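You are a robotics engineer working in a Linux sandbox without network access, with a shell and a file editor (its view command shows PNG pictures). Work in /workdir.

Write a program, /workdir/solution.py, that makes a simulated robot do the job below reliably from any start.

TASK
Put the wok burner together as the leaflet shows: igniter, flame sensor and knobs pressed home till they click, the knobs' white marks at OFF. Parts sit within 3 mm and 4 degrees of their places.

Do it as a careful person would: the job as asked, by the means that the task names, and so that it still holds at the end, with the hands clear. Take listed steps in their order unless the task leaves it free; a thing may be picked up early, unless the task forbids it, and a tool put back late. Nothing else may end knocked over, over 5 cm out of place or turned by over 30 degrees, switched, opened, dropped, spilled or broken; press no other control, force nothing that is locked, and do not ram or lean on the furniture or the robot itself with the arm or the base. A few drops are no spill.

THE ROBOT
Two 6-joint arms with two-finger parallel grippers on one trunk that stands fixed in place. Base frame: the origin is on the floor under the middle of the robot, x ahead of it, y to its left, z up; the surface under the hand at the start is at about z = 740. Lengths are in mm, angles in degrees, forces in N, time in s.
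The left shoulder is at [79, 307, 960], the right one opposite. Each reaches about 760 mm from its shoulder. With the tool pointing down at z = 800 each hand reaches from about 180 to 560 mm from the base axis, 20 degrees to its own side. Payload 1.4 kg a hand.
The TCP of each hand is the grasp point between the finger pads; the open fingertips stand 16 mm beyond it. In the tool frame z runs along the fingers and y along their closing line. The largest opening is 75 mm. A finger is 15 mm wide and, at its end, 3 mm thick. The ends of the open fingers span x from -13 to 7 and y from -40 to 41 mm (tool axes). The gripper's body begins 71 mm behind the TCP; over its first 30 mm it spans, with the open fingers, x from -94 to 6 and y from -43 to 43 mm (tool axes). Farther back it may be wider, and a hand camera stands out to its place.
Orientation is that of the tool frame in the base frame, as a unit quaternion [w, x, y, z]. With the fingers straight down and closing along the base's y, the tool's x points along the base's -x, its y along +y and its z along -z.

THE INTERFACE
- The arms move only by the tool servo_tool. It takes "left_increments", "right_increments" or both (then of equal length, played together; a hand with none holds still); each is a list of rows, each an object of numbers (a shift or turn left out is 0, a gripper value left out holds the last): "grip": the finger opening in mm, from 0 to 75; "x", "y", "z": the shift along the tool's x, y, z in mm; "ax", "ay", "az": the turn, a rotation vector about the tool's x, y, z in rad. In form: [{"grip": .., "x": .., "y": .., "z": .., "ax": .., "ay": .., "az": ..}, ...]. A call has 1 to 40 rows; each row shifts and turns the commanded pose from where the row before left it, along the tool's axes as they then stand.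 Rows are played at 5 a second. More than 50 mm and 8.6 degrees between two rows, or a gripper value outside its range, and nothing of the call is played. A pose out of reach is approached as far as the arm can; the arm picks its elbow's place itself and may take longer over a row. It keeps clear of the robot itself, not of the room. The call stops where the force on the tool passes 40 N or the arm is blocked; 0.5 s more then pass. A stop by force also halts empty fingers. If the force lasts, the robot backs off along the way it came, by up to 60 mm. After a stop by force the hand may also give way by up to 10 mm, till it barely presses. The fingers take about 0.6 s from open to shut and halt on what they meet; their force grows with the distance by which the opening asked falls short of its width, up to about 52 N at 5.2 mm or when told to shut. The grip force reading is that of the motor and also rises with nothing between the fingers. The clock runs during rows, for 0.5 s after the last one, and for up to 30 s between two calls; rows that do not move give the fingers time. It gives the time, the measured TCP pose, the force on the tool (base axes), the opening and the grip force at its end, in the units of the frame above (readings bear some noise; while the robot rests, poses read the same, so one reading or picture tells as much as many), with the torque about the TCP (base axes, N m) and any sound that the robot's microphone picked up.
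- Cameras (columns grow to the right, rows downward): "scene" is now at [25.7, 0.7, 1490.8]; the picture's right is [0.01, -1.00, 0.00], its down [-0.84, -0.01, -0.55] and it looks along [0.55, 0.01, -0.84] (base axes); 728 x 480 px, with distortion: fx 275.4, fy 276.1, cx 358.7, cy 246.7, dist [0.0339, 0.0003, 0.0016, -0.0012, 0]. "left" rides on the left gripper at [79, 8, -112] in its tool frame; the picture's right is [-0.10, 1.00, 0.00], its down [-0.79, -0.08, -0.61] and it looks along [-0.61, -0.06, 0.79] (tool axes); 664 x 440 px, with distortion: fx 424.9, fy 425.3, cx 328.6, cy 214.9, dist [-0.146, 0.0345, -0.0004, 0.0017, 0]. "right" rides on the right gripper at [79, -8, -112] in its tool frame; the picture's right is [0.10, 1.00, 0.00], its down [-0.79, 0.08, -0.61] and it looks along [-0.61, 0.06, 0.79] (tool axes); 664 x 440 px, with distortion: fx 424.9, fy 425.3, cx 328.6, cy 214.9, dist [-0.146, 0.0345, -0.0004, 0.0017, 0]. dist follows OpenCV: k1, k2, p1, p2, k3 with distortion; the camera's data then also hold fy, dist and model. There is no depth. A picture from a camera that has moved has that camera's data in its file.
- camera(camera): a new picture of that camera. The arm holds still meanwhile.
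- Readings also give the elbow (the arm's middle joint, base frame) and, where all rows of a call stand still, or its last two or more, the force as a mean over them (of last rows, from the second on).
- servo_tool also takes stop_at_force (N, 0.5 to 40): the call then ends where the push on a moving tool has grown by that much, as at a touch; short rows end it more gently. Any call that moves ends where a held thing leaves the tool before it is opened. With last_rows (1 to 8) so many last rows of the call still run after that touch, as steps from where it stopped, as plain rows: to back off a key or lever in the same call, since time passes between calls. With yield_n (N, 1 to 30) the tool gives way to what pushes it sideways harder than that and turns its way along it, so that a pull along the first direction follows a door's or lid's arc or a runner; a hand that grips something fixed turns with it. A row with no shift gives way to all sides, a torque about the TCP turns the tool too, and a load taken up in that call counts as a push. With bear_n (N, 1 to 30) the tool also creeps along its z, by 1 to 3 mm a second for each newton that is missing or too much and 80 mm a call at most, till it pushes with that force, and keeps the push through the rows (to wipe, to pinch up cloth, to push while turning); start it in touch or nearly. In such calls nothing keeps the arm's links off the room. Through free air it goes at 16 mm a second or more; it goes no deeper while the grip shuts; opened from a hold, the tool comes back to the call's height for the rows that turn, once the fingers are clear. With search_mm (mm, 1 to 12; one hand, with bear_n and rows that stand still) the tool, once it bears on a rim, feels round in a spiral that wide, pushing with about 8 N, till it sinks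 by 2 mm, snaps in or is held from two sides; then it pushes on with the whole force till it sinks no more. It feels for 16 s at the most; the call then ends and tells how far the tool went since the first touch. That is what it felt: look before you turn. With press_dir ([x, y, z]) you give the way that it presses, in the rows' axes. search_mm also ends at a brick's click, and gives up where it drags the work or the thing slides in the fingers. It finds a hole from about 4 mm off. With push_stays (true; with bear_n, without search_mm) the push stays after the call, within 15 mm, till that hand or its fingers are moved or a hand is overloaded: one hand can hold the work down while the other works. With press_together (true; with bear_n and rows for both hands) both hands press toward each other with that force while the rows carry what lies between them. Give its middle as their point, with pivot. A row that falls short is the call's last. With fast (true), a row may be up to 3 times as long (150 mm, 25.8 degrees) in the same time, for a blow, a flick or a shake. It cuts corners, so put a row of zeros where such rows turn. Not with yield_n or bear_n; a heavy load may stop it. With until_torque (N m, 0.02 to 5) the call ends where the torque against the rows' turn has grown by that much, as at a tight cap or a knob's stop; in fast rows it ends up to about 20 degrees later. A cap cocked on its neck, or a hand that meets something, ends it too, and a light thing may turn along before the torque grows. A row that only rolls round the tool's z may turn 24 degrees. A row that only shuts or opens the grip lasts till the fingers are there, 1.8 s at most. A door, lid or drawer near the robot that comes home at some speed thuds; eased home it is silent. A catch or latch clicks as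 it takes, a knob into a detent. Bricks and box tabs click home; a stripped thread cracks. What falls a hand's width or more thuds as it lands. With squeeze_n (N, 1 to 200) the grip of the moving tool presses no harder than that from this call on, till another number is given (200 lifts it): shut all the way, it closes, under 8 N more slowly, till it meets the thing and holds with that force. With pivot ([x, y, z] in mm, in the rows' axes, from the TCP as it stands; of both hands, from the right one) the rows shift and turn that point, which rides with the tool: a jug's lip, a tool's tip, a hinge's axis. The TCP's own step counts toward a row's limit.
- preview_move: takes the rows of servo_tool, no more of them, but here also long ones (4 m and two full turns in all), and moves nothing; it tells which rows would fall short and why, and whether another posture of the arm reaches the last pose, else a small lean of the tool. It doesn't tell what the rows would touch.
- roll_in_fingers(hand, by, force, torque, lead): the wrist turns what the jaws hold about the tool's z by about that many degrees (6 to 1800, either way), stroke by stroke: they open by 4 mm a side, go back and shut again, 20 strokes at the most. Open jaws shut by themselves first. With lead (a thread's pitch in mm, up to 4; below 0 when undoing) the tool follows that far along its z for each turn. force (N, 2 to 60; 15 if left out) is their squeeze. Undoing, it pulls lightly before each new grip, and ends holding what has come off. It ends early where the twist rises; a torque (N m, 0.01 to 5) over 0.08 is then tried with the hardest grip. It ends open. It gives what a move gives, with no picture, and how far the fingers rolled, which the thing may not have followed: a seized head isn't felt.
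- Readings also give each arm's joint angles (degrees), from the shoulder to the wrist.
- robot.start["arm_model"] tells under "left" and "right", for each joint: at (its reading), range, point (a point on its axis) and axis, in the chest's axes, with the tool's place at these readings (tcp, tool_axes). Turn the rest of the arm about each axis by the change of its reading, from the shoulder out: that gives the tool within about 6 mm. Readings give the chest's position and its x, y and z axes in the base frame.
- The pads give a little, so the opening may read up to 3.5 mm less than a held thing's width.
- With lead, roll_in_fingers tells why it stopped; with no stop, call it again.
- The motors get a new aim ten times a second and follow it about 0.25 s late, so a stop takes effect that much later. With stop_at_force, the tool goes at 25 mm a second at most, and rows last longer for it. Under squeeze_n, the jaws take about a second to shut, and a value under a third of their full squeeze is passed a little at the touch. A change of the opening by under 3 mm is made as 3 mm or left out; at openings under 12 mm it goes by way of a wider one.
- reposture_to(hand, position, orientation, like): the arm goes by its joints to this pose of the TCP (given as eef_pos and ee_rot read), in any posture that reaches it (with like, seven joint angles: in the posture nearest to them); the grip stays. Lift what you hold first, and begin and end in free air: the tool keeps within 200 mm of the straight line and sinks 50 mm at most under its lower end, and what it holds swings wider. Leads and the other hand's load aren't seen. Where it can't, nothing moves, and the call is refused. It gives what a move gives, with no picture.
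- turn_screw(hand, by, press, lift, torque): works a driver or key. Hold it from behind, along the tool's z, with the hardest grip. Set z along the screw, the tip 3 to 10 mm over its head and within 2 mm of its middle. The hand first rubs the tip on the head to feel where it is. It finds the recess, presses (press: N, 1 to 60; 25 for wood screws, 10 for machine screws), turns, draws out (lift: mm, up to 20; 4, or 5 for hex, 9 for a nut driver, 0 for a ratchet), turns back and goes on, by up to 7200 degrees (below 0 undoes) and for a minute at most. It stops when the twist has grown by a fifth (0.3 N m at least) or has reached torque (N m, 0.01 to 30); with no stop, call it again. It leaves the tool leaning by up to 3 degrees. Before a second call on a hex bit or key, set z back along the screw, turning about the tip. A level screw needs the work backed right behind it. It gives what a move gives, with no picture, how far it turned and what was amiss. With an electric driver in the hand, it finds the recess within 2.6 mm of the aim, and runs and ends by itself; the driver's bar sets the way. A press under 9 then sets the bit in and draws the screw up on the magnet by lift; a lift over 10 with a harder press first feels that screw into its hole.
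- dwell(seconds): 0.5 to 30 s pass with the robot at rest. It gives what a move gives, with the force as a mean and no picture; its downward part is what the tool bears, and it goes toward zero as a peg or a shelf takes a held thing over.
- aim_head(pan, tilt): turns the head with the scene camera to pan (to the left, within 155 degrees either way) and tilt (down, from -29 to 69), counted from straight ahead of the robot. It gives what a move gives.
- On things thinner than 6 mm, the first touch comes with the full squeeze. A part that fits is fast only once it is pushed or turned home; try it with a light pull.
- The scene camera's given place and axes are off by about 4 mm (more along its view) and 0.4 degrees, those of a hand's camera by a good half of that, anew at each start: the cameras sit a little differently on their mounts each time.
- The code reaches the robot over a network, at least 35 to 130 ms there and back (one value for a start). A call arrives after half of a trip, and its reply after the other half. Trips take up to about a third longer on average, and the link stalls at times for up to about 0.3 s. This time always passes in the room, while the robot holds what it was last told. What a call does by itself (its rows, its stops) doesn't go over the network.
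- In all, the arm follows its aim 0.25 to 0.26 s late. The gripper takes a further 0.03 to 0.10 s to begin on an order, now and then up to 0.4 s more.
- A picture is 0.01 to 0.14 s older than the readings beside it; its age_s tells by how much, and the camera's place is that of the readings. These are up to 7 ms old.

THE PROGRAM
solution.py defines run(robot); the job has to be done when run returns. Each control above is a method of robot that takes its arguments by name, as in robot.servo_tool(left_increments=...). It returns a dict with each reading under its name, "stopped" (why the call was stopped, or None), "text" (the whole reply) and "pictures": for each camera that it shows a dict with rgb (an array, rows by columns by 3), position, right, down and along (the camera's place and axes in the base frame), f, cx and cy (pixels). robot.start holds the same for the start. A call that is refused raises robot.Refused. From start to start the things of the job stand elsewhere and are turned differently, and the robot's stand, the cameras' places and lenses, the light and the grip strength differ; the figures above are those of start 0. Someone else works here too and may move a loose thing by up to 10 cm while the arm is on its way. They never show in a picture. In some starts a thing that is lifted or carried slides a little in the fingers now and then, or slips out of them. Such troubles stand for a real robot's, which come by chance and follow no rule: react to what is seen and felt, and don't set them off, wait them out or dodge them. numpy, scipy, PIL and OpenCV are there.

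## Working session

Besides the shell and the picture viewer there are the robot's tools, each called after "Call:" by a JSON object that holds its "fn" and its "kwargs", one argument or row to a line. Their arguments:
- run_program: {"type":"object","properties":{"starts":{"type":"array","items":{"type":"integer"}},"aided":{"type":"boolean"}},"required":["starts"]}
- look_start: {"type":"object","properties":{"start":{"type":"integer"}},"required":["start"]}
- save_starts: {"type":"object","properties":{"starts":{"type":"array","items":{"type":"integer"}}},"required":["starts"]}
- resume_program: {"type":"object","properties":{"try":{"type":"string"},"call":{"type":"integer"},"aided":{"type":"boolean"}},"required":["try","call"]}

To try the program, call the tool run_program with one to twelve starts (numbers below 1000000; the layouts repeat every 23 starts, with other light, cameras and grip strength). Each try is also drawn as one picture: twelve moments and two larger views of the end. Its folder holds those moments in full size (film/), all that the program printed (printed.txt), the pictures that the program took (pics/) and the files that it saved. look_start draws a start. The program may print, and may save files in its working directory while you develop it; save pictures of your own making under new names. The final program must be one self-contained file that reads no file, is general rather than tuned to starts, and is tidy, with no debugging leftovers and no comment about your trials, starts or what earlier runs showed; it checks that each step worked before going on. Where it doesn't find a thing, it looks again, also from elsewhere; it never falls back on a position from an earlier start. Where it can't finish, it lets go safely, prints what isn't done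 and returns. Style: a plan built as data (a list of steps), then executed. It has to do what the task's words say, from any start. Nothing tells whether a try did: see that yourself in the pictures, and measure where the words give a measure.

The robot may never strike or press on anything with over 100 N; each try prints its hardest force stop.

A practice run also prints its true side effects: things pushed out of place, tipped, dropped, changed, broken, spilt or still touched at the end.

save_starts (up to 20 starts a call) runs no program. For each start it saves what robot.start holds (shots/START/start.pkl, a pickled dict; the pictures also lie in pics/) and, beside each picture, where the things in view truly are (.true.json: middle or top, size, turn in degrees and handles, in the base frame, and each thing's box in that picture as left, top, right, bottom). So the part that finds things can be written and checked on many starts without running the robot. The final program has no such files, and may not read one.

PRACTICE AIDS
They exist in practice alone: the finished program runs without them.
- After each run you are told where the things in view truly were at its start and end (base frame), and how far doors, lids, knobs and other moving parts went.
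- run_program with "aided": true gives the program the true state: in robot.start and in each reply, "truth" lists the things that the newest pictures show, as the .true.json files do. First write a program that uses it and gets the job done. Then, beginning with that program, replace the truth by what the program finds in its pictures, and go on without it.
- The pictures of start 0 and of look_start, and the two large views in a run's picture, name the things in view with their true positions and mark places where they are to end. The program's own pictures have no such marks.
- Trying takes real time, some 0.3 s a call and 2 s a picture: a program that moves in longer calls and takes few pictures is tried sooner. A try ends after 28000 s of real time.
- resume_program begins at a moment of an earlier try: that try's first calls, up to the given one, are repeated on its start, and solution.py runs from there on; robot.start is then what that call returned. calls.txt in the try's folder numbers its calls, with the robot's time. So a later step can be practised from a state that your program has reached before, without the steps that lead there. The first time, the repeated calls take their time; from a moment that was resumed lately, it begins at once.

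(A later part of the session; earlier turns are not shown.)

Call:
{"fn": "run_program", "kwargs": {
  "starts": [103,102,106,107,111,112,113,114,115,116],
  "aided": true
}}

```text
start 103: the program ran to its end; ended at 1179 s after 661 calls; force stops 1, the hardest at 43 N; side effects: none; picture: runs/033_start103/film.png
truly, at the start (base frame, mm): wok burner base middle [600.0, 102.0, 783.0], turned -93.0 degrees; burner body middle [544.0, 368.0, 762.0], turned -85.0 degrees; outer crown middle [384.0, 354.0, 752.0], turned -85.0 degrees; outer cap ring middle [453.0, 483.0, 750.0], turned -85.0 degrees; inner crown middle [562.0, 505.0, 758.0], turned -85.0 degrees; inner cap middle [338.0, 485.0, 751.0], turned -85.0 degrees; pan support middle [400.0, -151.0, 777.0], turned -87.0 degrees; pan support middle [406.0, -271.0, 777.0], turned -87.0 degrees; pan support middle [475.0, -147.0, 777.0], turned -87.0 degrees; pan support middle [481.0, -267.0, 777.0], turned -87.0 degrees; igniter pin middle [330.0, -152.0, 765.0], turned -87.0 degrees; flame sensor middle [335.0, -252.0, 765.0], turned -87.0 degrees; gas knob middle [571.0, -163.0, 759.0], turned -92.0 degrees; gas knob middle [642.0, -215.0, 755.0], turned 50.0 degrees; burner parts tray middle [454.0, 415.0, 745.0], turned -85.0 degrees; burner parts tray middle [438.0, -207.0, 750.0], turned -87.0 degrees
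truly, at the end (base frame, mm): wok burner base middle [599.0, 109.0, 783.0], turned -93.0 degrees; burner body middle [628.0, 108.0, 828.0], turned -137.0 degrees; outer crown middle [628.0, 108.0, 834.0], turned -134.0 degrees; outer cap ring middle [627.0, 108.0, 842.0], turned -153.0 degrees; inner crown middle [628.0, 107.0, 840.0], turned -152.0 degrees; inner cap middle [627.0, 107.0, 854.0], turned -167.0 degrees; pan support middle [691.0, 163.0, 843.0], turned 42.0 degrees; pan support middle [574.0, 169.0, 843.0], turned 132.0 degrees; pan support middle [684.0, 46.0, 843.0], turned -47.0 degrees; pan support middle [568.0, 52.0, 843.0], turned -138.0 degrees; igniter pin middle [633.0, 179.0, 831.0], turned -48.0 degrees; flame sensor middle [626.0, 35.0, 831.0], turned -64.0 degrees; gas knob middle [492.0, 170.0, 829.0], turned -93.0 degrees; gas knob middle [487.0, 60.0, 829.0], turned -93.0 degrees; burner parts tray middle [437.0, -206.0, 750.0], turned -87.0 degrees; burner parts tray middle [454.0, 415.0, 745.0], turned -85.0 degrees
546 Trying to fit the knob: a move was stopped in row 1 (right hand): the force on the tool passed its limit at 43
660 The burner is put together.

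start 102: the program ran to its end; ended at 2068 s after 1199 calls; force stops 0; side effects: none; picture: runs/033_start102/film.png
truly, at the start (base frame, mm): wok burner base middle [637.0, 48.0, 783.0], turned -95.0 degrees; burner body middle [592.0, 311.0, 762.0], turned -88.0 degrees; outer crown middle [433.0, 291.0, 752.0], turned 107.0 degrees; outer cap ring middle [508.0, 432.0, 750.0], turned -88.0 degrees; inner crown middle [618.0, 447.0, 758.0], turned -88.0 degrees; inner cap middle [393.0, 440.0, 751.0], turned -88.0 degrees; pan support middle [460.0, -198.0, 777.0], turned -90.0 degrees; pan support middle [460.0, -318.0, 777.0], turned -90.0 degrees; pan support middle [535.0, -198.0, 777.0], turned -90.0 degrees; pan support middle [535.0, -318.0, 777.0], turned -90.0 degrees; igniter pin middle [390.0, -195.0, 765.0], turned -90.0 degrees; flame sensor middle [390.0, -295.0, 765.0], turned -90.0 degrees; gas knob middle [610.0, -237.0, 759.0], turned 89.0 degrees; gas knob middle [599.0, -344.0, 759.0], turned 71.0 degrees; burner parts tray middle [505.0, 363.0, 745.0], turned -88.0 degrees; burner parts tray middle [495.0, -255.0, 750.0], turned -90.0 degrees
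truly, at the end (base frame, mm): wok burner base middle [638.0, 53.0, 783.0], turned -95.0 degrees; burner body middle [668.0, 51.0, 828.0], turned -124.0 degrees; outer crown middle [667.0, 52.0, 834.0], turned 74.0 degrees; outer cap ring middle [666.0, 53.0, 842.0], turned -160.0 degrees; inner crown middle [667.0, 51.0, 840.0], turned -108.0 degrees; inner cap middle [667.0, 51.0, 854.0], turned -109.0 degrees; pan support middle [721.0, -13.0, 843.0], turned -49.0 degrees; pan support middle [731.0, 104.0, 843.0], turned 40.0 degrees; pan support middle [615.0, 114.0, 843.0], turned 131.0 degrees; pan support middle [605.0, -2.0, 843.0], turned -139.0 degrees; igniter pin middle [674.0, 122.0, 831.0], turned -65.0 degrees; flame sensor middle [662.0, -21.0, 831.0], turned -51.0 degrees; gas knob middle [524.0, 8.0, 829.0], turned -95.0 degrees; gas knob middle [534.0, 118.0, 829.0], turned -95.0 degrees; burner parts tray middle [495.0, -255.0, 750.0], turned -90.0 degrees; burner parts tray middle [505.0, 363.0, 745.0], turned -88.0 degrees
274 Trying to fit the inner cap: it does not seem to be where it was.
510 Trying to fit the pan support: it does not go in.
672 Trying to fit the pan support: it does not go in.
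723 Trying to fit the pan support: the hand is held up.
829 Trying to fit the pan support: a move was cut short.
909 Trying to fit the pan support: it does not seem to be where it was.
1198 The burner is put together.

start 106: the program ran to its end; ended at 1316 s after 759 calls; force stops 0; side effects: none; picture: runs/033_start106/film.png
truly, at the start (base frame, mm): wok burner base middle [639.0, 49.0, 783.0], turned -91.0 degrees; burner body middle [596.0, 289.0, 762.0], turned -96.0 degrees; outer crown middle [437.0, 305.0, 752.0], turned -96.0 degrees; outer cap ring middle [528.0, 420.0, 750.0], turned -96.0 degrees; inner crown middle [639.0, 421.0, 758.0], turned -96.0 degrees; inner cap middle [415.0, 443.0, 751.0], turned -96.0 degrees; pan support middle [460.0, -198.0, 777.0], turned -90.0 degrees; pan support middle [460.0, -318.0, 777.0], turned -90.0 degrees; pan support middle [535.0, -198.0, 777.0], turned -90.0 degrees; pan support middle [535.0, -318.0, 777.0], turned -90.0 degrees; igniter pin middle [390.0, -195.0, 765.0], turned -90.0 degrees; flame sensor middle [390.0, -295.0, 765.0], turned -90.0 degrees; gas knob middle [700.0, -280.0, 755.0], turned 119.0 degrees; gas knob middle [600.0, -263.0, 759.0], turned 19.0 degrees; burner parts tray middle [517.0, 353.0, 745.0], turned -96.0 degrees; burner parts tray middle [495.0, -255.0, 750.0], turned -90.0 degrees
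truly, at the end (base frame, mm): wok burner base middle [636.0, 45.0, 783.0], turned -91.0 degrees; burner body middle [665.0, 45.0, 828.0], turned -124.0 degrees; outer crown middle [665.0, 45.0, 834.0], turned -121.0 degrees; outer cap ring middle [664.0, 44.0, 842.0], turned -158.0 degrees; inner crown middle [665.0, 44.0, 840.0], turned -150.0 degrees; inner cap middle [665.0, 43.0, 854.0], turned -154.0 degrees; pan support middle [723.0, -15.0, 843.0], turned -45.0 degrees; pan support middle [725.0, 102.0, 843.0], turned 43.0 degrees; pan support middle [608.0, 104.0, 843.0], turned 134.0 degrees; pan support middle [606.0, -13.0, 843.0], turned -136.0 degrees; igniter pin middle [667.0, 117.0, 831.0], turned -73.0 degrees; flame sensor middle [664.0, -27.0, 831.0], turned -58.0 degrees; gas knob middle [525.0, -8.0, 829.0], turned -91.0 degrees; gas knob middle [527.0, 102.0, 829.0], turned -91.0 degrees; burner parts tray middle [517.0, 353.0, 745.0], turned -96.0 degrees; burner parts tray middle [495.0, -255.0, 750.0], turned -90.0 degrees
758 The burner is put together.

start 107: the program ran to its end; ended at 3045 s after 1493 calls; force stops 0; side effects: none; picture: runs/033_start107/film.png
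truly, at the start (base frame, mm): wok burner base middle [635.0, -2.0, 783.0], turned -94.0 degrees; burner body middle [586.0, 265.0, 762.0], turned -88.0 degrees; outer crown middle [426.0, 260.0, 752.0], turned -88.0 degrees; outer cap ring middle [502.0, 385.0, 750.0], turned -88.0 degrees; inner crown middle [612.0, 400.0, 758.0], turned -88.0 degrees; inner cap middle [387.0, 394.0, 751.0], turned -88.0 degrees; pan support middle [460.0, -248.0, 777.0], turned -90.0 degrees; pan support middle [460.0, -368.0, 777.0], turned -90.0 degrees; pan support middle [535.0, -248.0, 777.0], turned -90.0 degrees; igniter pin middle [390.0, -245.0, 765.0], turned -90.0 degrees; flame sensor middle [390.0, -345.0, 765.0], turned -90.0 degrees; gas knob middle [700.0, -308.0, 755.0], turned -88.0 degrees; burner parts tray middle [495.0, -305.0, 750.0], turned -90.0 degrees; burner parts tray middle [499.0, 317.0, 745.0], turned -88.0 degrees
truly, at the end (base frame, mm): wok burner base middle [634.0, 6.0, 783.0], turned -94.0 degrees; burner body middle [663.0, 4.0, 828.0], turned -123.0 degrees; outer crown middle [662.0, 4.0, 834.0], turned -111.0 degrees; outer cap ring middle [661.0, 4.0, 842.0], turned 145.0 degrees; inner crown middle [662.0, 4.0, 840.0], turned -169.0 degrees; inner cap middle [662.0, 4.0, 854.0], turned -153.0 degrees; pan support middle [610.0, 67.0, 843.0], turned 131.0 degrees; pan support middle [717.0, -59.0, 843.0], turned -48.0 degrees; pan support middle [601.0, -50.0, 843.0], turned -139.0 degrees; pan support middle [726.0, 58.0, 843.0], turned 41.0 degrees; igniter pin middle [669.0, 76.0, 831.0], turned -80.0 degrees; flame sensor middle [659.0, -68.0, 831.0], turned -51.0 degrees; gas knob middle [520.0, -40.0, 829.0], turned -94.0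 degrees; gas knob middle [528.0, 69.0, 829.0], turned -95.0 degrees; burner parts tray middle [495.0, -305.0, 750.0], turned -90.0 degrees; burner parts tray middle [499.0, 317.0, 745.0], turned -88.0 degrees
550 Trying to fit the knob: a move was cut short.
734 Trying to fit the knob: it does not come to sit in its place.
902 Trying to fit the knob: it does not come to sit in its place.
1076 Trying to fit the knob: it does not come to sit in its place.
1254 Trying to fit the knob: it does not come to sit in its place.
1435 Trying to fit the knob: it does not come to sit in its place.
1492 Not done: fit the knob

start 111: the program ran to its end; ended at 1573 s after 863 calls; force stops 0; side effects: none; picture: runs/033_start111/film.png
truly, at the start (base frame, mm): wok burner base middle [637.0, 97.0, 783.0], turned -82.0 degrees; burner body middle [575.0, 351.0, 762.0], turned -91.0 degrees; outer crown middle [415.0, 353.0, 752.0], turned -91.0 degrees; outer cap ring middle [497.0, 475.0, 750.0], turned -91.0 degrees; inner crown middle [607.0, 485.0, 758.0], turned -91.0 degrees; inner cap middle [382.0, 489.0, 751.0], turned -91.0 degrees; pan support middle [460.0, -147.0, 777.0], turned -90.0 degrees; pan support middle [460.0, -267.0, 777.0], turned -90.0 degrees; pan support middle [535.0, -147.0, 777.0], turned -90.0 degrees; pan support middle [535.0, -267.0, 777.0], turned -90.0 degrees; igniter pin middle [390.0, -145.0, 765.0], turned -90.0 degrees; flame sensor middle [390.0, -245.0, 765.0], turned -90.0 degrees; gas knob middle [697.0, -158.0, 755.0], turned -21.0 degrees; gas knob middle [619.0, -193.0, 759.0], turned 107.0 degrees; burner parts tray middle [495.0, -205.0, 750.0], turned -90.0 degrees; burner parts tray middle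 [491.0, 407.0, 745.0], turned -91.0 degrees
truly, at the end (base frame, mm): wok burner base middle [635.0, 106.0, 783.0], turned -81.0 degrees; burner body middle [664.0, 110.0, 828.0], turned -113.0 degrees; outer crown middle [663.0, 110.0, 834.0], turned -110.0 degrees; outer cap ring middle [662.0, 110.0, 842.0], turned -158.0 degrees; inner crown middle [664.0, 111.0, 840.0], turned -143.0 degrees; inner cap middle [663.0, 111.0, 854.0], turned -143.0 degrees; pan support middle [597.0, 158.0, 843.0], turned 143.0 degrees; pan support middle [731.0, 62.0, 843.0], turned -35.0 degrees; pan support middle [616.0, 43.0, 843.0], turned -126.0 degrees; pan support middle [712.0, 178.0, 843.0], turned 54.0 degrees; igniter pin middle [653.0, 181.0, 831.0], turned -52.0 degrees; flame sensor middle [677.0, 39.0, 831.0], turned -37.0 degrees; gas knob middle [536.0, 33.0, 829.0], turned -81.0 degrees; gas knob middle [518.0, 142.0, 829.0], turned -80.0 degrees; burner parts tray middle [494.0, -205.0, 750.0], turned -90.0 degrees; burner parts tray middle [491.0, 407.0, 745.0], turned -91.0 degrees
623 Trying to fit the pan support: it does not go in.
638 Trying to fit the pan support: a move was stopped in row 4 (right hand): the held thing left the tool; the com
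862 The burner is put together.

start 112: the program ran to its end; ended at 1364 s after 711 calls; force stops 0; side effects: none; picture: runs/033_start112/film.png
truly, at the start (base frame, mm): wok burner base middle [606.0, 150.0, 783.0], turned -93.0 degrees; burner body middle [572.0, 395.0, 762.0], turned -90.0 degrees; outer crown middle [412.0, 395.0, 752.0], turned -90.0 degrees; outer cap ring middle [492.0, 518.0, 750.0], turned -90.0 degrees; inner crown middle [602.0, 530.0, 758.0], turned -90.0 degrees; inner cap middle [377.0, 530.0, 751.0], turned -90.0 degrees; pan support middle [460.0, -97.0, 777.0], turned -90.0 degrees; pan support middle [460.0, -217.0, 777.0], turned -90.0 degrees; pan support middle [535.0, -97.0, 777.0], turned -90.0 degrees; pan support middle [535.0, -217.0, 777.0], turned -90.0 degrees; igniter pin middle [390.0, -95.0, 765.0], turned -90.0 degrees; flame sensor middle [390.0, -195.0, 765.0], turned -90.0 degrees; gas knob middle [627.0, -132.0, 759.0], turned -12.0 degrees; gas knob middle [754.0, -211.0, 755.0], turned 7.0 degrees; burner parts tray middle [487.0, 450.0, 745.0], turned -90.0 degrees; burner parts tray middle [495.0, -155.0, 750.0], turned -90.0 degrees
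truly, at the end (base frame, mm): wok burner base middle [608.0, 147.0, 783.0], turned -94.0 degrees; burner body middle [637.0, 145.0, 828.0], turned -124.0 degrees; outer crown middle [637.0, 144.0, 834.0], turned -123.0 degrees; outer cap ring middle [636.0, 145.0, 842.0], turned -126.0 degrees; inner crown middle [637.0, 144.0, 840.0], turned 176.0 degrees; inner cap middle [636.0, 145.0, 854.0], turned -154.0 degrees; pan support middle [700.0, 200.0, 843.0], turned 41.0 degrees; pan support middle [691.0, 83.0, 843.0], turned -48.0 degrees; pan support middle [575.0, 91.0, 843.0], turned -139.0 degrees; pan support middle [584.0, 208.0, 843.0], turned 131.0 degrees; igniter pin middle [643.0, 217.0, 831.0], turned -49.0 degrees; flame sensor middle [633.0, 74.0, 831.0], turned -63.0 degrees; gas knob middle [502.0, 210.0, 829.0], turned -94.0 degrees; gas knob middle [494.0, 100.0, 829.0], turned -94.0 degrees; burner parts tray middle [487.0, 450.0, 745.0], turned -90.0 degrees; burner parts tray middle [494.0, -155.0, 750.0], turned -90.0 degrees
241 Trying to fit the inner cap: no hand can take it.
511 Trying to fit the knob: a move was cut short.
710 The burner is put together.

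start 113: the program ran to its end; ended at 200 s after 69 calls; force stops 0; side effects: none; picture: runs/033_start113/film.png
truly, at the start (base frame, mm): wok burner base middle [649.0, 108.0, 783.0], turned -86.0 degrees; burner body middle [580.0, 358.0, 762.0], turned -89.0 degrees; outer crown middle [420.0, 356.0, 752.0], turned -89.0 degrees; outer cap ring middle [498.0, 480.0, 750.0], turned -89.0 degrees; inner crown middle [608.0, 493.0, 758.0], turned -89.0 degrees; inner cap middle [383.0, 490.0, 751.0], turned -89.0 degrees; pan support middle [452.0, -149.0, 777.0], turned -92.0 degrees; pan support middle [447.0, -269.0, 777.0], turned -92.0 degrees; pan support middle [527.0, -152.0, 777.0], turned -92.0 degrees; pan support middle [522.0, -272.0, 777.0], turned -92.0 degrees; igniter pin middle [382.0, -144.0, 765.0], turned -92.0 degrees; flame sensor middle [378.0, -244.0, 765.0], turned -92.0 degrees; gas knob middle [694.0, -167.0, 755.0], turned -69.0 degrees; gas knob middle [614.0, -249.0, 759.0], turned -124.0 degrees; burner parts tray middle [494.0, 412.0, 745.0], turned -89.0 degrees; burner parts tray middle [485.0, -208.0, 750.0], turned -92.0 degrees
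truly, at the end (base frame, mm): wok burner base middle [649.0, 108.0, 783.0], turned -86.0 degrees; burner body middle [580.0, 358.0, 762.0], turned -89.0 degrees; outer crown middle [420.0, 356.0, 752.0], turned -89.0 degrees; outer cap ring middle [498.0, 480.0, 750.0], turned -89.0 degrees; inner crown middle [608.0, 493.0, 758.0], turned -89.0 degrees; inner cap middle [383.0, 490.0, 751.0], turned -89.0 degrees; pan support middle [452.0, -149.0, 777.0], turned -92.0 degrees; pan support middle [447.0, -269.0, 777.0], turned -92.0 degrees; pan support middle [527.0, -152.0, 777.0], turned -92.0 degrees; pan support middle [522.0, -272.0, 777.0], turned -92.0 degrees; igniter pin middle [382.0, -144.0, 765.0], turned -92.0 degrees; flame sensor middle [378.0, -244.0, 765.0], turned -92.0 degrees; gas knob middle [694.0, -167.0, 755.0], turned -69.0 degrees; gas knob middle [614.0, -249.0, 759.0], turned -124.0 degrees; burner parts tray middle [485.0, -208.0, 750.0], turned -92.0 degrees; burner parts tray middle [494.0, 412.0, 745.0], turned -89.0 degrees
35 Trying to draw the base near: it does not seem to be where it was.
49 Trying to draw the base near: it does not seem to be where it was.
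63 Trying to draw the base near: it does not seem to be where it was.
68 Not done: draw the base near, fit the igniter, fit the flame sensor, fit the burner body, fit the outer crown,

start 114: the program ran to its end; ended at 1010 s after 592 calls; force stops 0; side effects: none; picture: runs/033_start114/film.png
truly, at the start (base frame, mm): wok burner base middle [658.0, 53.0, 783.0], turned 5.0 degrees; burner body middle [593.0, 302.0, 762.0], turned -90.0 degrees; outer crown middle [433.0, 301.0, 752.0], turned -90.0 degrees; outer cap ring middle [512.0, 425.0, 750.0], turned -90.0 degrees; inner crown middle [622.0, 438.0, 758.0], turned -90.0 degrees; inner cap middle [397.0, 436.0, 751.0], turned -90.0 degrees; pan support middle [460.0, -198.0, 777.0], turned -90.0 degrees; pan support middle [460.0, -318.0, 777.0], turned -90.0 degrees; pan support middle [535.0, -198.0, 777.0], turned -90.0 degrees; pan support middle [535.0, -318.0, 777.0], turned -90.0 degrees; igniter pin middle [390.0, -195.0, 765.0], turned -90.0 degrees; flame sensor middle [390.0, -295.0, 765.0], turned -90.0 degrees; gas knob middle [624.0, -154.0, 759.0], turned 19.0 degrees; gas knob middle [608.0, -241.0, 759.0], turned -40.0 degrees; burner parts tray middle [508.0, 357.0, 745.0], turned -90.0 degrees; burner parts tray middle [495.0, -255.0, 750.0], turned -90.0 degrees
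truly, at the end (base frame, mm): wok burner base middle [655.0, 48.0, 783.0], turned 3.0 degrees; burner body middle [653.0, 79.0, 828.0], turned -116.0 degrees; outer crown middle [652.0, 78.0, 834.0], turned -127.0 degrees; outer cap ring middle [651.0, 78.0, 842.0], turned -119.0 degrees; inner crown middle [652.0, 79.0, 840.0], turned -86.0 degrees; inner cap middle [651.0, 79.0, 854.0], turned -131.0 degrees; pan support middle [714.0, 23.0, 843.0], turned -42.0 degrees; pan support middle [708.0, 139.0, 843.0], turned 48.0 degrees; pan support middle [592.0, 134.0, 843.0], turned 138.0 degrees; pan support middle [597.0, 17.0, 843.0], turned -132.0 degrees; igniter pin middle [581.0, 75.0, 831.0], turned -72.0 degrees; flame sensor middle [725.0, 82.0, 831.0], turned -41.0 degrees; gas knob middle [605.0, -64.0, 829.0], turned 3.0 degrees; gas knob middle [715.0, -59.0, 829.0], turned 3.0 degrees; burner parts tray middle [495.0, -255.0, 750.0], turned -90.0 degrees; burner parts tray middle [508.0, 357.0, 745.0], turned -90.0 degrees
591 The burner is put together.

start 115: the program ran to its end; ended at 1115 s after 611 calls; force stops 0; side effects: none; picture: runs/033_start115/film.png
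truly, at the start (base frame, mm): wok burner base middle [607.0, -52.0, 783.0], turned -99.0 degrees; burner body middle [580.0, 212.0, 762.0], turned -89.0 degrees; outer crown middle [420.0, 209.0, 752.0], turned -89.0 degrees; outer cap ring middle [497.0, 333.0, 750.0], turned -89.0 degrees; inner crown middle [607.0, 347.0, 758.0], turned -89.0 degrees; inner cap middle [382.0, 343.0, 751.0], turned -89.0 degrees; pan support middle [449.0, -300.0, 777.0], turned -91.0 degrees; pan support middle [448.0, -419.0, 777.0], turned -91.0 degrees; pan support middle [524.0, -300.0, 777.0], turned -91.0 degrees; pan support middle [523.0, -420.0, 777.0], turned -91.0 degrees; igniter pin middle [379.0, -296.0, 765.0], turned -91.0 degrees; flame sensor middle [378.0, -396.0, 765.0], turned -91.0 degrees; gas knob middle [787.0, -281.0, 755.0], turned 121.0 degrees; gas knob middle [599.0, -445.0, 759.0], turned 145.0 degrees; burner parts tray middle [494.0, 265.0, 745.0], turned -89.0 degrees; burner parts tray middle [483.0, -357.0, 750.0], turned -91.0 degrees
truly, at the end (base frame, mm): wok burner base middle [607.0, -48.0, 783.0], turned -99.0 degrees; burner body middle [636.0, -54.0, 828.0], turned -127.0 degrees; outer crown middle [635.0, -53.0, 834.0], turned -110.0 degrees; outer cap ring middle [634.0, -52.0, 842.0], turned 139.0 degrees; inner crown middle [635.0, -54.0, 840.0], turned -157.0 degrees; inner cap middle [634.0, -53.0, 854.0], turned -142.0 degrees; pan support middle [588.0, 14.0, 843.0], turned 126.0 degrees; pan support middle [703.0, -5.0, 843.0], turned 36.0 degrees; pan support middle [569.0, -101.0, 843.0], turned -144.0 degrees; pan support middle [684.0, -121.0, 843.0], turned -54.0 degrees; igniter pin middle [648.0, 18.0, 831.0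], turned -22.0 degrees; flame sensor middle [625.0, -124.0, 831.0], turned -69.0 degrees; gas knob middle [489.0, -85.0, 829.0], turned -101.0 degrees; gas knob middle [507.0, 24.0, 829.0], turned -99.0 degrees; burner parts tray middle [494.0, 265.0, 745.0], turned -89.0 degrees; burner parts tray middle [483.0, -357.0, 750.0], turned -91.0 degrees
610 The burner is put together.

start 116: the program ran to its end; ended at 1090 s after 657 calls; force stops 0; side effects: none; picture: runs/033_start116/film.png
truly, at the start (base frame, mm): wok burner base middle [605.0, -4.0, 783.0], turned -93.0 degrees; burner body middle [535.0, 261.0, 762.0], turned -90.0 degrees; outer crown middle [375.0, 260.0, 752.0], turned -90.0 degrees; outer cap ring middle [454.0, 383.0, 750.0], turned -90.0 degrees; inner crown middle [564.0, 396.0, 758.0], turned -90.0 degrees; inner cap middle [339.0, 395.0, 751.0], turned -90.0 degrees; pan support middle [410.0, -248.0, 777.0], turned -90.0 degrees; pan support middle [410.0, -368.0, 777.0], turned -90.0 degrees; pan support middle [485.0, -248.0, 777.0], turned -90.0 degrees; pan support middle [485.0, -368.0, 777.0], turned -90.0 degrees; igniter pin middle [340.0, -245.0, 765.0], turned -90.0 degrees; flame sensor middle [340.0, -345.0, 765.0], turned -90.0 degrees; gas knob middle [561.0, -288.0, 759.0], turned -119.0 degrees; gas knob middle [648.0, -298.0, 755.0], turned -134.0 degrees; burner parts tray middle [449.0, 315.0, 745.0], turned -90.0 degrees; burner parts tray middle [445.0, -305.0, 750.0], turned -90.0 degrees
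truly, at the end (base frame, mm): wok burner base middle [603.0, -4.0, 783.0], turned -93.0 degrees; burner body middle [633.0, -5.0, 828.0], turned -120.0 degrees; outer crown middle [633.0, -5.0, 834.0], turned -108.0 degrees; outer cap ring middle [632.0, -5.0, 842.0], turned -167.0 degrees; inner crown middle [632.0, -6.0, 840.0], turned -165.0 degrees; inner cap middle [631.0, -5.0, 854.0], turned -150.0 degrees; pan support middle [577.0, 56.0, 843.0], turned 132.0 degrees; pan support middle [689.0, -66.0, 843.0], turned -48.0 degrees; pan support middle [572.0, -61.0, 843.0], turned -137.0 degrees; pan support middle [694.0, 51.0, 843.0], turned 42.0 degrees; igniter pin middle [637.0, 67.0, 831.0], turned -76.0 degrees; flame sensor middle [630.0, -77.0, 831.0], turned -60.0 degrees; gas knob middle [496.0, 56.0, 829.0], turned -93.0 degrees; gas knob middle [491.0, -54.0, 829.0], turned -93.0 degrees; burner parts tray middle [450.0, 315.0, 745.0], turned -90.0 degrees; burner parts tray middle [445.0, -305.0, 750.0], turned -90.0 degrees
656 The burner is put together.
```

```bash
cd /workdir && ls runs | tail -15 && wc -l src/*.py
```

```text
032_start106
032_start107
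032_start108
032_start109
032_start110
033_start102
033_start103
033_start106
033_start107
033_start111
033_start112
033_start113
033_start114
033_start115
033_start116
    85 src/a_math.py
   179 src/b_solids.py
   134 src/c_models.py
   140 src/d_picture.py
   116 src/e_belief.py
   149 src/f_arm.py
   143 src/g_motion.py
   121 src/h_fallen.py
   270 src/h_scene.py
   175 src/i_planner.py
   295 src/j_hands.py
   118 src/k_job.py
    14 src/zz_rec.py
  1939 total
```

```bash
cd /workdir && cat src/k_job.py
```

```text
# ---------------------------------------------------------------- the job

# A step is tried so many times; one that tidies up is done even when an earlier one has failed.
Step = namedtuple("Step", "name action arguments tries tidies", defaults=((), 3, False))
WORKING_DISTANCE = 430


class Job:
    def __init__(self, robot):
        self.scene = Scene(robot)
        self.mover, self.hands = self.scene.mover, Hands(self.scene)
        self.free_seats, self.fitted, self.base_home = list(SEATS), [], None

    def survey(self):
        self.scene.survey()
        self.base_home = self.scene.base.frame()

    def move_base(self, goal):
        scene = self.scene
        scene.find_base()
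        for _ in range(3):
            off = gap(scene.base.frame(), goal)
            if math.hypot(*off[:2]) < 15 and abs(off[5]) < 0.1:
                return
            self.clear_hands()
            self.hands.slide_base(goal)
        raise Failed("the base does not come along")

    def draw_base_near(self):
        """The burner is out of reach where it stands, so the base is drawn in between the trays."""
        x, y = np.mean([tray.frame()[:2, 3] for tray in self.scene.trays], axis=0)
        self.move_base(pose((max(x - 60, WORKING_DISTANCE), y, TABLE), yaw=90 * round(yaw_of(self.base_home) / 90)))

    def put_base_back(self):
        if self.base_home is not None:
            self.move_base(self.base_home)

    def site_of(self, seat):
        on = next((part for part, _ in self.fitted if part.kind is seat.on), self.scene.base)
        return Site(on, seat.local, seat.kind.entry)

    def is_seated(self, part, site):
        off, middle = self.hands.misplacement(part, site), part.shape.middle
        if np.linalg.norm((apply(off, middle) - middle)[:2]) > 4 + 4 * part.has_clicked:
            return False
        if part.kind.clicks:
            return part.has_clicked and (part.is_round or abs(yaw_of(off)) < 3.5)
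        return off[2, 3] < 2.5 and tilt_of(off) < (3.5 if part.is_round else 6)

    def choose(self, seat, parts):
        """The part that is easiest to bring to the seat, and its first hop if it has one."""
        kind, site = seat.kind, self.site_of(seat)
        stops = [self.site_of(other) for other in self.free_seats if other.kind is kind is SUPPORT and other is not seat]
        stops += [Site(self.scene.base, pose(spot, yaw=turn), 0) for spot in BARE_SPOTS for turn in range(0, 360, 30)
                  if not kind.is_round]
        stops += [site] * kind.clicks
        options = [(part, Planner(self.scene, part).first_hop(stops, site, by_relay)) for part in parts
                   for by_relay in {False, tilt_of(part.frame()) > 10}]
        return min(options, key=lambda option: option[1].cost if option[1] else math.inf)

    def fit(self, kind):
        """Brings a part of this kind to the farthest of its free seats; one that has been taken up goes first."""
        self.draw_base_near()
        seat = max((seat for seat in self.free_seats if seat.kind is kind),
                   key=lambda seat: self.scene.site_frame(self.site_of(seat))[:2, 3] @ [2, 1])
        parts = [part for part in self.scene.parts if part.kind is kind and all(part is not done for done, _ in self.fitted)]
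        site = self.site_of(seat)
        for _ in range(6):
            known = self.scene.find([part for part in parts if part.was_taken] or parts)
            if self.is_seated(known[0], site):
                return self.count_in(known[0], seat)
            part, hop = self.choose(seat, known)
            if not hop:
                self.hands.draw_nearer(part)
                continue
            self.hands.carry(part, hop)
            if hop.is_last and part in self.scene.things and not self.is_seated(part, site):
                self.scene.confirm(part)
        raise Failed("it does not come to sit in its place")

    def count_in(self, part, seat):
        base = self.scene.base
        part.put(base, inv(base.frame()) @ self.scene.site_frame(self.site_of(seat)),
                 sigmas((0.7, 0.7, 0.2), (0.2, 0.2, 2 * (not part.is_round))))
        self.fitted.append((part, seat))
        self.free_seats = [other for other in self.free_seats if other is not seat]

    def clear_hands(self):
        for arm in self.mover.arms:
            self.mover.park(arm)


def build_plan(job):
    return [Step("find the base and the parts", job.survey),
            Step("draw the base near", job.draw_base_near),
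            *(Step(f"fit the {seat.kind.name}", job.fit, (seat.kind,), tries=6) for seat in SEATS),
            Step("put the base back", job.put_base_back, tidies=True),
            Step("clear the hands", job.clear_hands, tidies=True)]


def execute(job, step):
    for _ in range(step.tries):
        try:
            step.action(*step.arguments)
            return True
        except Failed as trouble:
            print(f"Trying to {step.name}: {trouble}.")
            with contextlib.suppress(Failed):
                job.clear_hands()
    return False


def run(robot):
    job, not_done = Job(robot), []
    for step in build_plan(job):
        if (not_done and not step.tidies) or not execute(job, step):
            not_done.append(step.name)
    print("Not done: " + ", ".join(not_done) if not_done else "The burner is put together.")
```

```bash
cd /workdir && cat src/j_hands.py
```

```text
# ---------------------------------------------------------------- handling

SLIDING_FORCES, RUBBING_FORCE, PRESS_FORCES = (9.0, 24.0), 3.5, (8, 14, 20, 26, 32)
DIP, TUG = math.radians(4), 65


class Hands:
    """Takes, puts and presses things."""

    def __init__(self, scene):
        self.scene, self.mover = scene, scene.mover

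    def reach_round(self, arm, thing, hold, grip):
        """Brings the open fingers to where they hold the thing, looking on the way."""
        def tool_at(way):
            tool = backed(thing.frame() @ hold, way)
            return tool if arm.nearest(tool) is None else arm.nearest(tool)

        self.mover.grip(arm, grip.width + GRIP_PLAY)
        self.mover.travel(arm, tool_at(BACK_OFF))
        for way, tolerance in ((20, 2.0), (0, 0.8)):
            is_faint = thing.was_missed or not way
            self.scene.look(arm, faint=thing if is_faint else None)
            if (thing.score or 0) < (GLIMPSED if is_faint else SEEN) and not isinstance(thing.parent, Arm):
                thing.was_missed = True
                raise Failed("it does not seem to be where it was")
            self.mover.steer(arm, tool_at(way), tolerance)

    def pinch(self, arm, grip):
        self.mover.grip(arm, 0)
        if not grip.width - 4.5 < arm.opening < grip.width + 2:
            raise Failed("the fingers did not close on it squarely")

    def take(self, part, hop):
        """Grips the part; gives the hop that would put it back."""
        arm, scene = hop.arm, self.scene
        self.mover.park(self.mover.other(arm), part.frame())
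        self.reach_round(arm, part, hop.hold, hop.grip)
        part.was_taken = True
        self.pinch(arm, hop.grip)
        if part.shape is part.kind.stored:
            holder = Thing(scene.belief, Shape(part.shape.solids[-1:]))
            holder.put(part, np.eye(4), np.zeros(6))
            holder.attach(scene.belief)
            scene.things.append(holder)
            part.shape = part.kind.shape
        part.loosen(sigmas((0.7, 0.7, 0.2), (0.7, 0.7, 2 * (not part.is_round))))
        scene.look(arm, gripping=True)
        carrier = min([scene.base, *scene.trays], key=lambda thing: np.linalg.norm(gap(thing.frame(), part.frame())[:3]))
        origin = Site(carrier, self.misplacement(part, Site(carrier, np.eye(4), 0)), part.kind.entry)
        part.attach(arm)
        arm.load = part
        return hop._replace(site=origin, spin=np.eye(4), is_last=False)

    def hand_over(self, part, hop):
        """The hand that has picked the part up holds it out, the other takes it, and the empty one withdraws."""
        leaving, taker = hop, hop.arm
        self.bring(part, hop.relay, 0)
        try:
            self.mover.travel(taker, backed(part.frame() @ hop.hold, KEEP_OFF))
            self.reach_round(taker, part, hop.hold, hop.grip)
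            self.pinch(taker, hop.grip)
            part.attach(taker)
            part.loosen(sigmas(1.5, 2), part.shape.middle)
            leaving, hop.relay.arm.load, taker.load = hop.relay, None, part
        finally:
            self.release(leaving.arm, leaving.grip, KEEP_OFF)
            self.mover.park(leaving.arm)

    def misplacement(self, part, site):
        """The part's pose from the site."""
        return inv(self.scene.site_frame(site)) @ part.frame()

    def check_load(self, arm, may_slide=False):
        if arm.opening < 3:
            raise Failed("it has slipped out of the fingers")
        self.scene.track_load(arm, may_slide)

    def tool_over(self, part, hop, height):
        return shifted(self.scene.site_frame(hop.site) @ hop.spin, height * UP) @ inv(part.local())

    def bring(self, part, hop, height):
        """Lifts the held part, carries it to that height over the site, and sees how it lies in the fingers."""
        other, tool = self.mover.other(hop.arm), self.tool_over(part, hop, height)
        self.mover.glide(hop.arm, shifted(hop.arm.aim, (part.kind.entry + 10) * UP), 5)
        self.mover.park(other, tool)
        self.mover.travel(hop.arm, tool)
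        self.mover.park(other)
        self.check_load(hop.arm, may_slide=True)
        part.has_clicked = False

    def hover(self, part, hop):
        """Brings the held part to just above where it enters the site."""
        self.bring(part, hop, hop.site.entry + 45)
        if self.scene.base.score is not None and self.scene.base.score < GLIMPSED:
            self.scene.forget(self.scene.base)
            self.scene.find_base()
            self.bring(part, hop, hop.site.entry + 45)
        self.mover.steer(hop.arm, self.tool_over(part, hop, hop.site.entry + 9), 1.5)
        self.check_load(hop.arm)
        self.mover.steer(hop.arm, self.tool_over(part, hop, hop.site.entry + 3), 0.7)

    def corners(self, part, hop):
        """The corners of a square foot, each with the hop that dips it into the slot first; the easiest first."""
        planner = Planner(self.scene, part)

        def effort(dipped):
            tool = self.tool_over(part, dipped, hop.site.entry)
            return awkwardness(hop.arm, hop.arm.reading_for(tool)) - min(planner.room(HAND, tool), 20) / 5

        corners = [np.array([x, y, 0]) for x in (-1, 1) for y in (-1, 1)]
        dips = [hop._replace(spin=pose(1.5 * UP - corner * (4, 2.5, 0), rot(DIP * np.cross(UP, corner)))) for corner in corners]
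        return sorted(zip(corners, dips), key=lambda pair: effort(pair[1]))

    def is_down(self, part, site):
        """Whether the part is deep and straight enough in the site to be let go or pressed."""
        off = self.misplacement(part, site)
        is_askew = part.kind is KNOB and site.entry and abs(yaw_of(off)) > 2.5
        return -5 < off[2, 3] < np.clip(site.entry - 2, 2.5, 5.5) and math.hypot(*off[:2, 3]) < 4 and not is_askew

    def sink(self, part, hop, corner):
        """Lowers the held part into the site. On the rim it is rubbed towards the dipped corner, or else the middle."""
        arm, axes = hop.arm, self.scene.site_frame(hop.site)[:3, :3]
        rim = shifted(arm.aim, (hop.site.entry - 2 - self.misplacement(part, hop.site)[2, 3]) * UP)
        bottom = nudged(arm.aim, gap(arm.frame(), self.tool_over(part, hop, -2)))
        if corner is None:
            self.mover.glide(arm, bottom, 3)
            self.check_load(arm)
            if self.is_down(part, hop.site):
                return
            ways = [unit(self.misplacement(part, hop.site)[:3, 3] * (-1, -1, 0))]
        else:
            ways = [corner * (0, 1, 0), corner * (1, 0.3, 0)]
        for way in [0 * UP] + ways:
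            self.mover.glide(arm, arm.leaning(rim, RUBBING_FORCE * axes @ way - UP), 4)
        self.mover.glide(arm, bottom if corner is None else arm.leaning(bottom, axes @ corner), 4)
        if not self.is_down(part, hop.site):
            self.mover.play({arm: [arm.leaning(bottom, 1.5 * heading(turn) - 3 * UP) for turn in range(0, 400, 40)] + [bottom]})
        self.check_load(arm)

    def press(self, part, hop):
        """Presses harder and harder till the part clicks."""
        arm = hop.arm
        tool = arm.reading_for(self.tool_over(part, hop, -1))
        for force in PRESS_FORCES:
            if not part.has_clicked:
                self.mover.glide(arm, arm.leaning(tool, -force * UP), 8)
        self.mover.relax(arm)

    def put(self, part, hop):
        """Carries the held part to the site and sets it in."""
        if not self.is_down(part, hop.site):
            entries = self.corners(part, hop)[:2] if part.kind is SUPPORT and hop.site.entry else [(None, hop)] * 2
            for corner, approach in 2 * entries:
                self.hover(part, approach)
                self.sink(part, hop, corner)
                if self.is_down(part, hop.site):
                    break
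            else:
                raise Failed("it does not go in")
        if part.kind.clicks and hop.is_last:
            self.press(part, hop)

    def lower(self, arm):
        """Lowers a part that hangs in the air till it or the hand rests on something."""
        part = arm.load
        points = np.vstack([apply(part.frame(), part.shape.points), apply(arm.frame(), HAND.points)])
        height = Relief([thing for thing in self.scene.things if thing is not part]).drop(points)
        if height > 5:
            self.mover.glide(arm, shifted(arm.aim, -height * UP), 10)

    def release(self, arm, grip, way=BACK_OFF):
        """Lets go of what the hand holds, backs away from it, and sees whether it has stayed."""
        part = arm.load
        if part and arm.opening >= 3:
            with contextlib.suppress(Failed):
                self.lower(arm)
        with contextlib.suppress(Failed):
            self.mover.relax(arm)
        arm.load = None
        if part:
            part.attach(self.scene.base)
            part.loosen(sigmas(1.0, (1.5, 1.5, 1.5 * (not part.is_round))))
            if arm.opening < 3:
                self.scene.forget(part)
                return
        self.mover.grip(arm, grip.width + GRIP_PLAY)
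        self.mover.glide(arm, backed(arm.reading, 20), 6)
        self.mover.glide(arm, backed(arm.aim, way - 20), 15)
        for eye in self.scene.watchers(arm, part) if part else [arm]:
            self.scene.look(eye)
            if part and part.score is not None:
                if part.score < (GLIMPSED if eye is arm else SEEN) and not part.has_clicked:
                    self.scene.confirm(part)
                break

    def draw_nearer(self, part):
        """Pulls a knob that is too far off to be taken towards the arm."""
        try:
            if part.kind is not KNOB:
                raise Failed("no hand can take it")
            hop = Planner(self.scene, part).tug()
            arm, part.was_taken = hop.arm, True
            self.mover.park(self.mover.other(arm), part.frame())
            try:
                self.reach_round(arm, part, hop.hold, hop.grip)
                self.mover.grip(arm, 0)
                outward = heading(arm.outward(part.frame()[:3, 3]))
                self.mover.glide(arm, nudged(arm.aim, np.r_[3 * UP - TUG * outward, 0.2 * np.cross(UP, outward)]), 4)
                part.put(self.scene.belief, shifted(part.frame(), -TUG * outward), np.zeros(6))
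            finally:
                self.mover.grip(arm, hop.grip.width + GRIP_PLAY)
                self.mover.glide(arm, shifted(arm.reading, 30 * UP), 8)
        finally:
            self.scene.forget(part)

    def drag_base(self, goal):
        """Slides the base in both hands, which lift a little and match their force to its friction."""
        base, arms = self.scene.base, self.mover.arms
        start = base.frame()
        holds, way = [inv(start) @ arm.frame() for arm in arms], gap(start, goal)[:3]
        length, forces = np.linalg.norm(way), [SLIDING_FORCES[0] * unit(way) for _ in arms]

        def felt():
            hands, held = np.array([arm.frame()[:3, 3] for arm in arms]), np.array([hold[:3, 3] for hold in holds])
            turn = rot(UP * angle_about(UP, held[1] - held[0], hands[1] - hands[0]))
            return pose((*(hands.mean(0) - turn @ held.mean(0))[:2], TABLE), turn)

        try:
            progress = [0.0] * 3
            for _ in range(8 + int(length / 15)):
                done = gap(start, felt())[:3] @ unit(way)
                if done > length + 2 or 20 < done < progress[-3] + 3:
                    break
                progress.append(done)
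                tools = [between(start, goal)(min(done + 22, length + 7) / length) @ hold for hold in holds]
                aims = [arm.leaning(arm.reading_for(tool), force + 0.3 * np.linalg.norm(force) * UP)
                        for arm, tool, force in zip(arms, tools, forces)]
                self.mover.play({arm: [between(arm.aim, aim)(k / 8) for k in range(1, 9)] for arm, aim in zip(arms, aims)})
                forces = [force + 0.12 * gap(arm.frame(), tool)[:3] * [1, 1, 0] for arm, tool, force in zip(arms, tools, forces)]
                forces = [unit(force) * min(np.linalg.norm(force), SLIDING_FORCES[1]) for force in forces]
        finally:
            self.mover.play({arm: [between(arm.aim, arm.reading)(k / 10) for k in range(1, 11)] for arm in arms})
            base.put(self.scene.belief, felt(), sigmas((5, 5, 0.3), (0.2, 0.2, 2)))
        for arm in arms:
            self.scene.look(arm, gripping=True)

    def slide_base(self, goal):
        """Takes the base by its two near slots, one in each hand, and slides it to the goal."""
        base, used = self.scene.base, []
        slots = sorted(sorted(SLOTS, key=lambda slot: (goal @ slot)[0, 3])[:2], key=lambda slot: -(goal @ slot)[1, 3])
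        try:
            for arm, slot in zip(self.mover.arms, slots):
                used.append(arm)
                self.reach_round(arm, base, slot @ grip_pose(SLOT_GRIP, 180, 45), SLOT_GRIP)
                self.pinch(arm, SLOT_GRIP)
            for _ in range(2):
                if np.linalg.norm(gap(base.frame(), goal)[:3]) > 10:
                    self.drag_base(goal)
        except Failed:
            if (base.score or 0) < SEEN:
                self.scene.forget(base)
            raise
        finally:
            for arm in used:
                self.mover.grip(arm, SLOT_GRIP.width + GRIP_PLAY)
            for arm in used:
                self.release(arm, SLOT_GRIP)

    def carry(self, part, hop):
        """Makes one hop. A part that can't go there is put back, and one that can't be taken is looked for anew."""
        first, back = hop.relay or hop, None
        arm, tool = first.arm, part.frame() @ first.hold
        try:
            back = self.take(part, first)
            if hop.relay:
                self.hand_over(part, hop)
            arm, tool = hop.arm, self.scene.site_frame(hop.site) @ hop.spin @ hop.hold
            self.put(part, hop)
        except Failed:
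            part.mishaps.append((arm, tool))
            if back and back.arm.load and back.arm.opening >= 3 and not (part.has_clicked or self.is_down(part, hop.site)):
                self.put(part, back)
            raise
        finally:
            holder = hop if hop.arm.load else first
            self.release(holder.arm, holder.grip)
            if not part.was_taken:
                self.scene.forget(part)
            elif not back:
                self.scene.confirm(part)
        if hop.relay and part.kind is KNOB:
            self.scene.forget(part)
```

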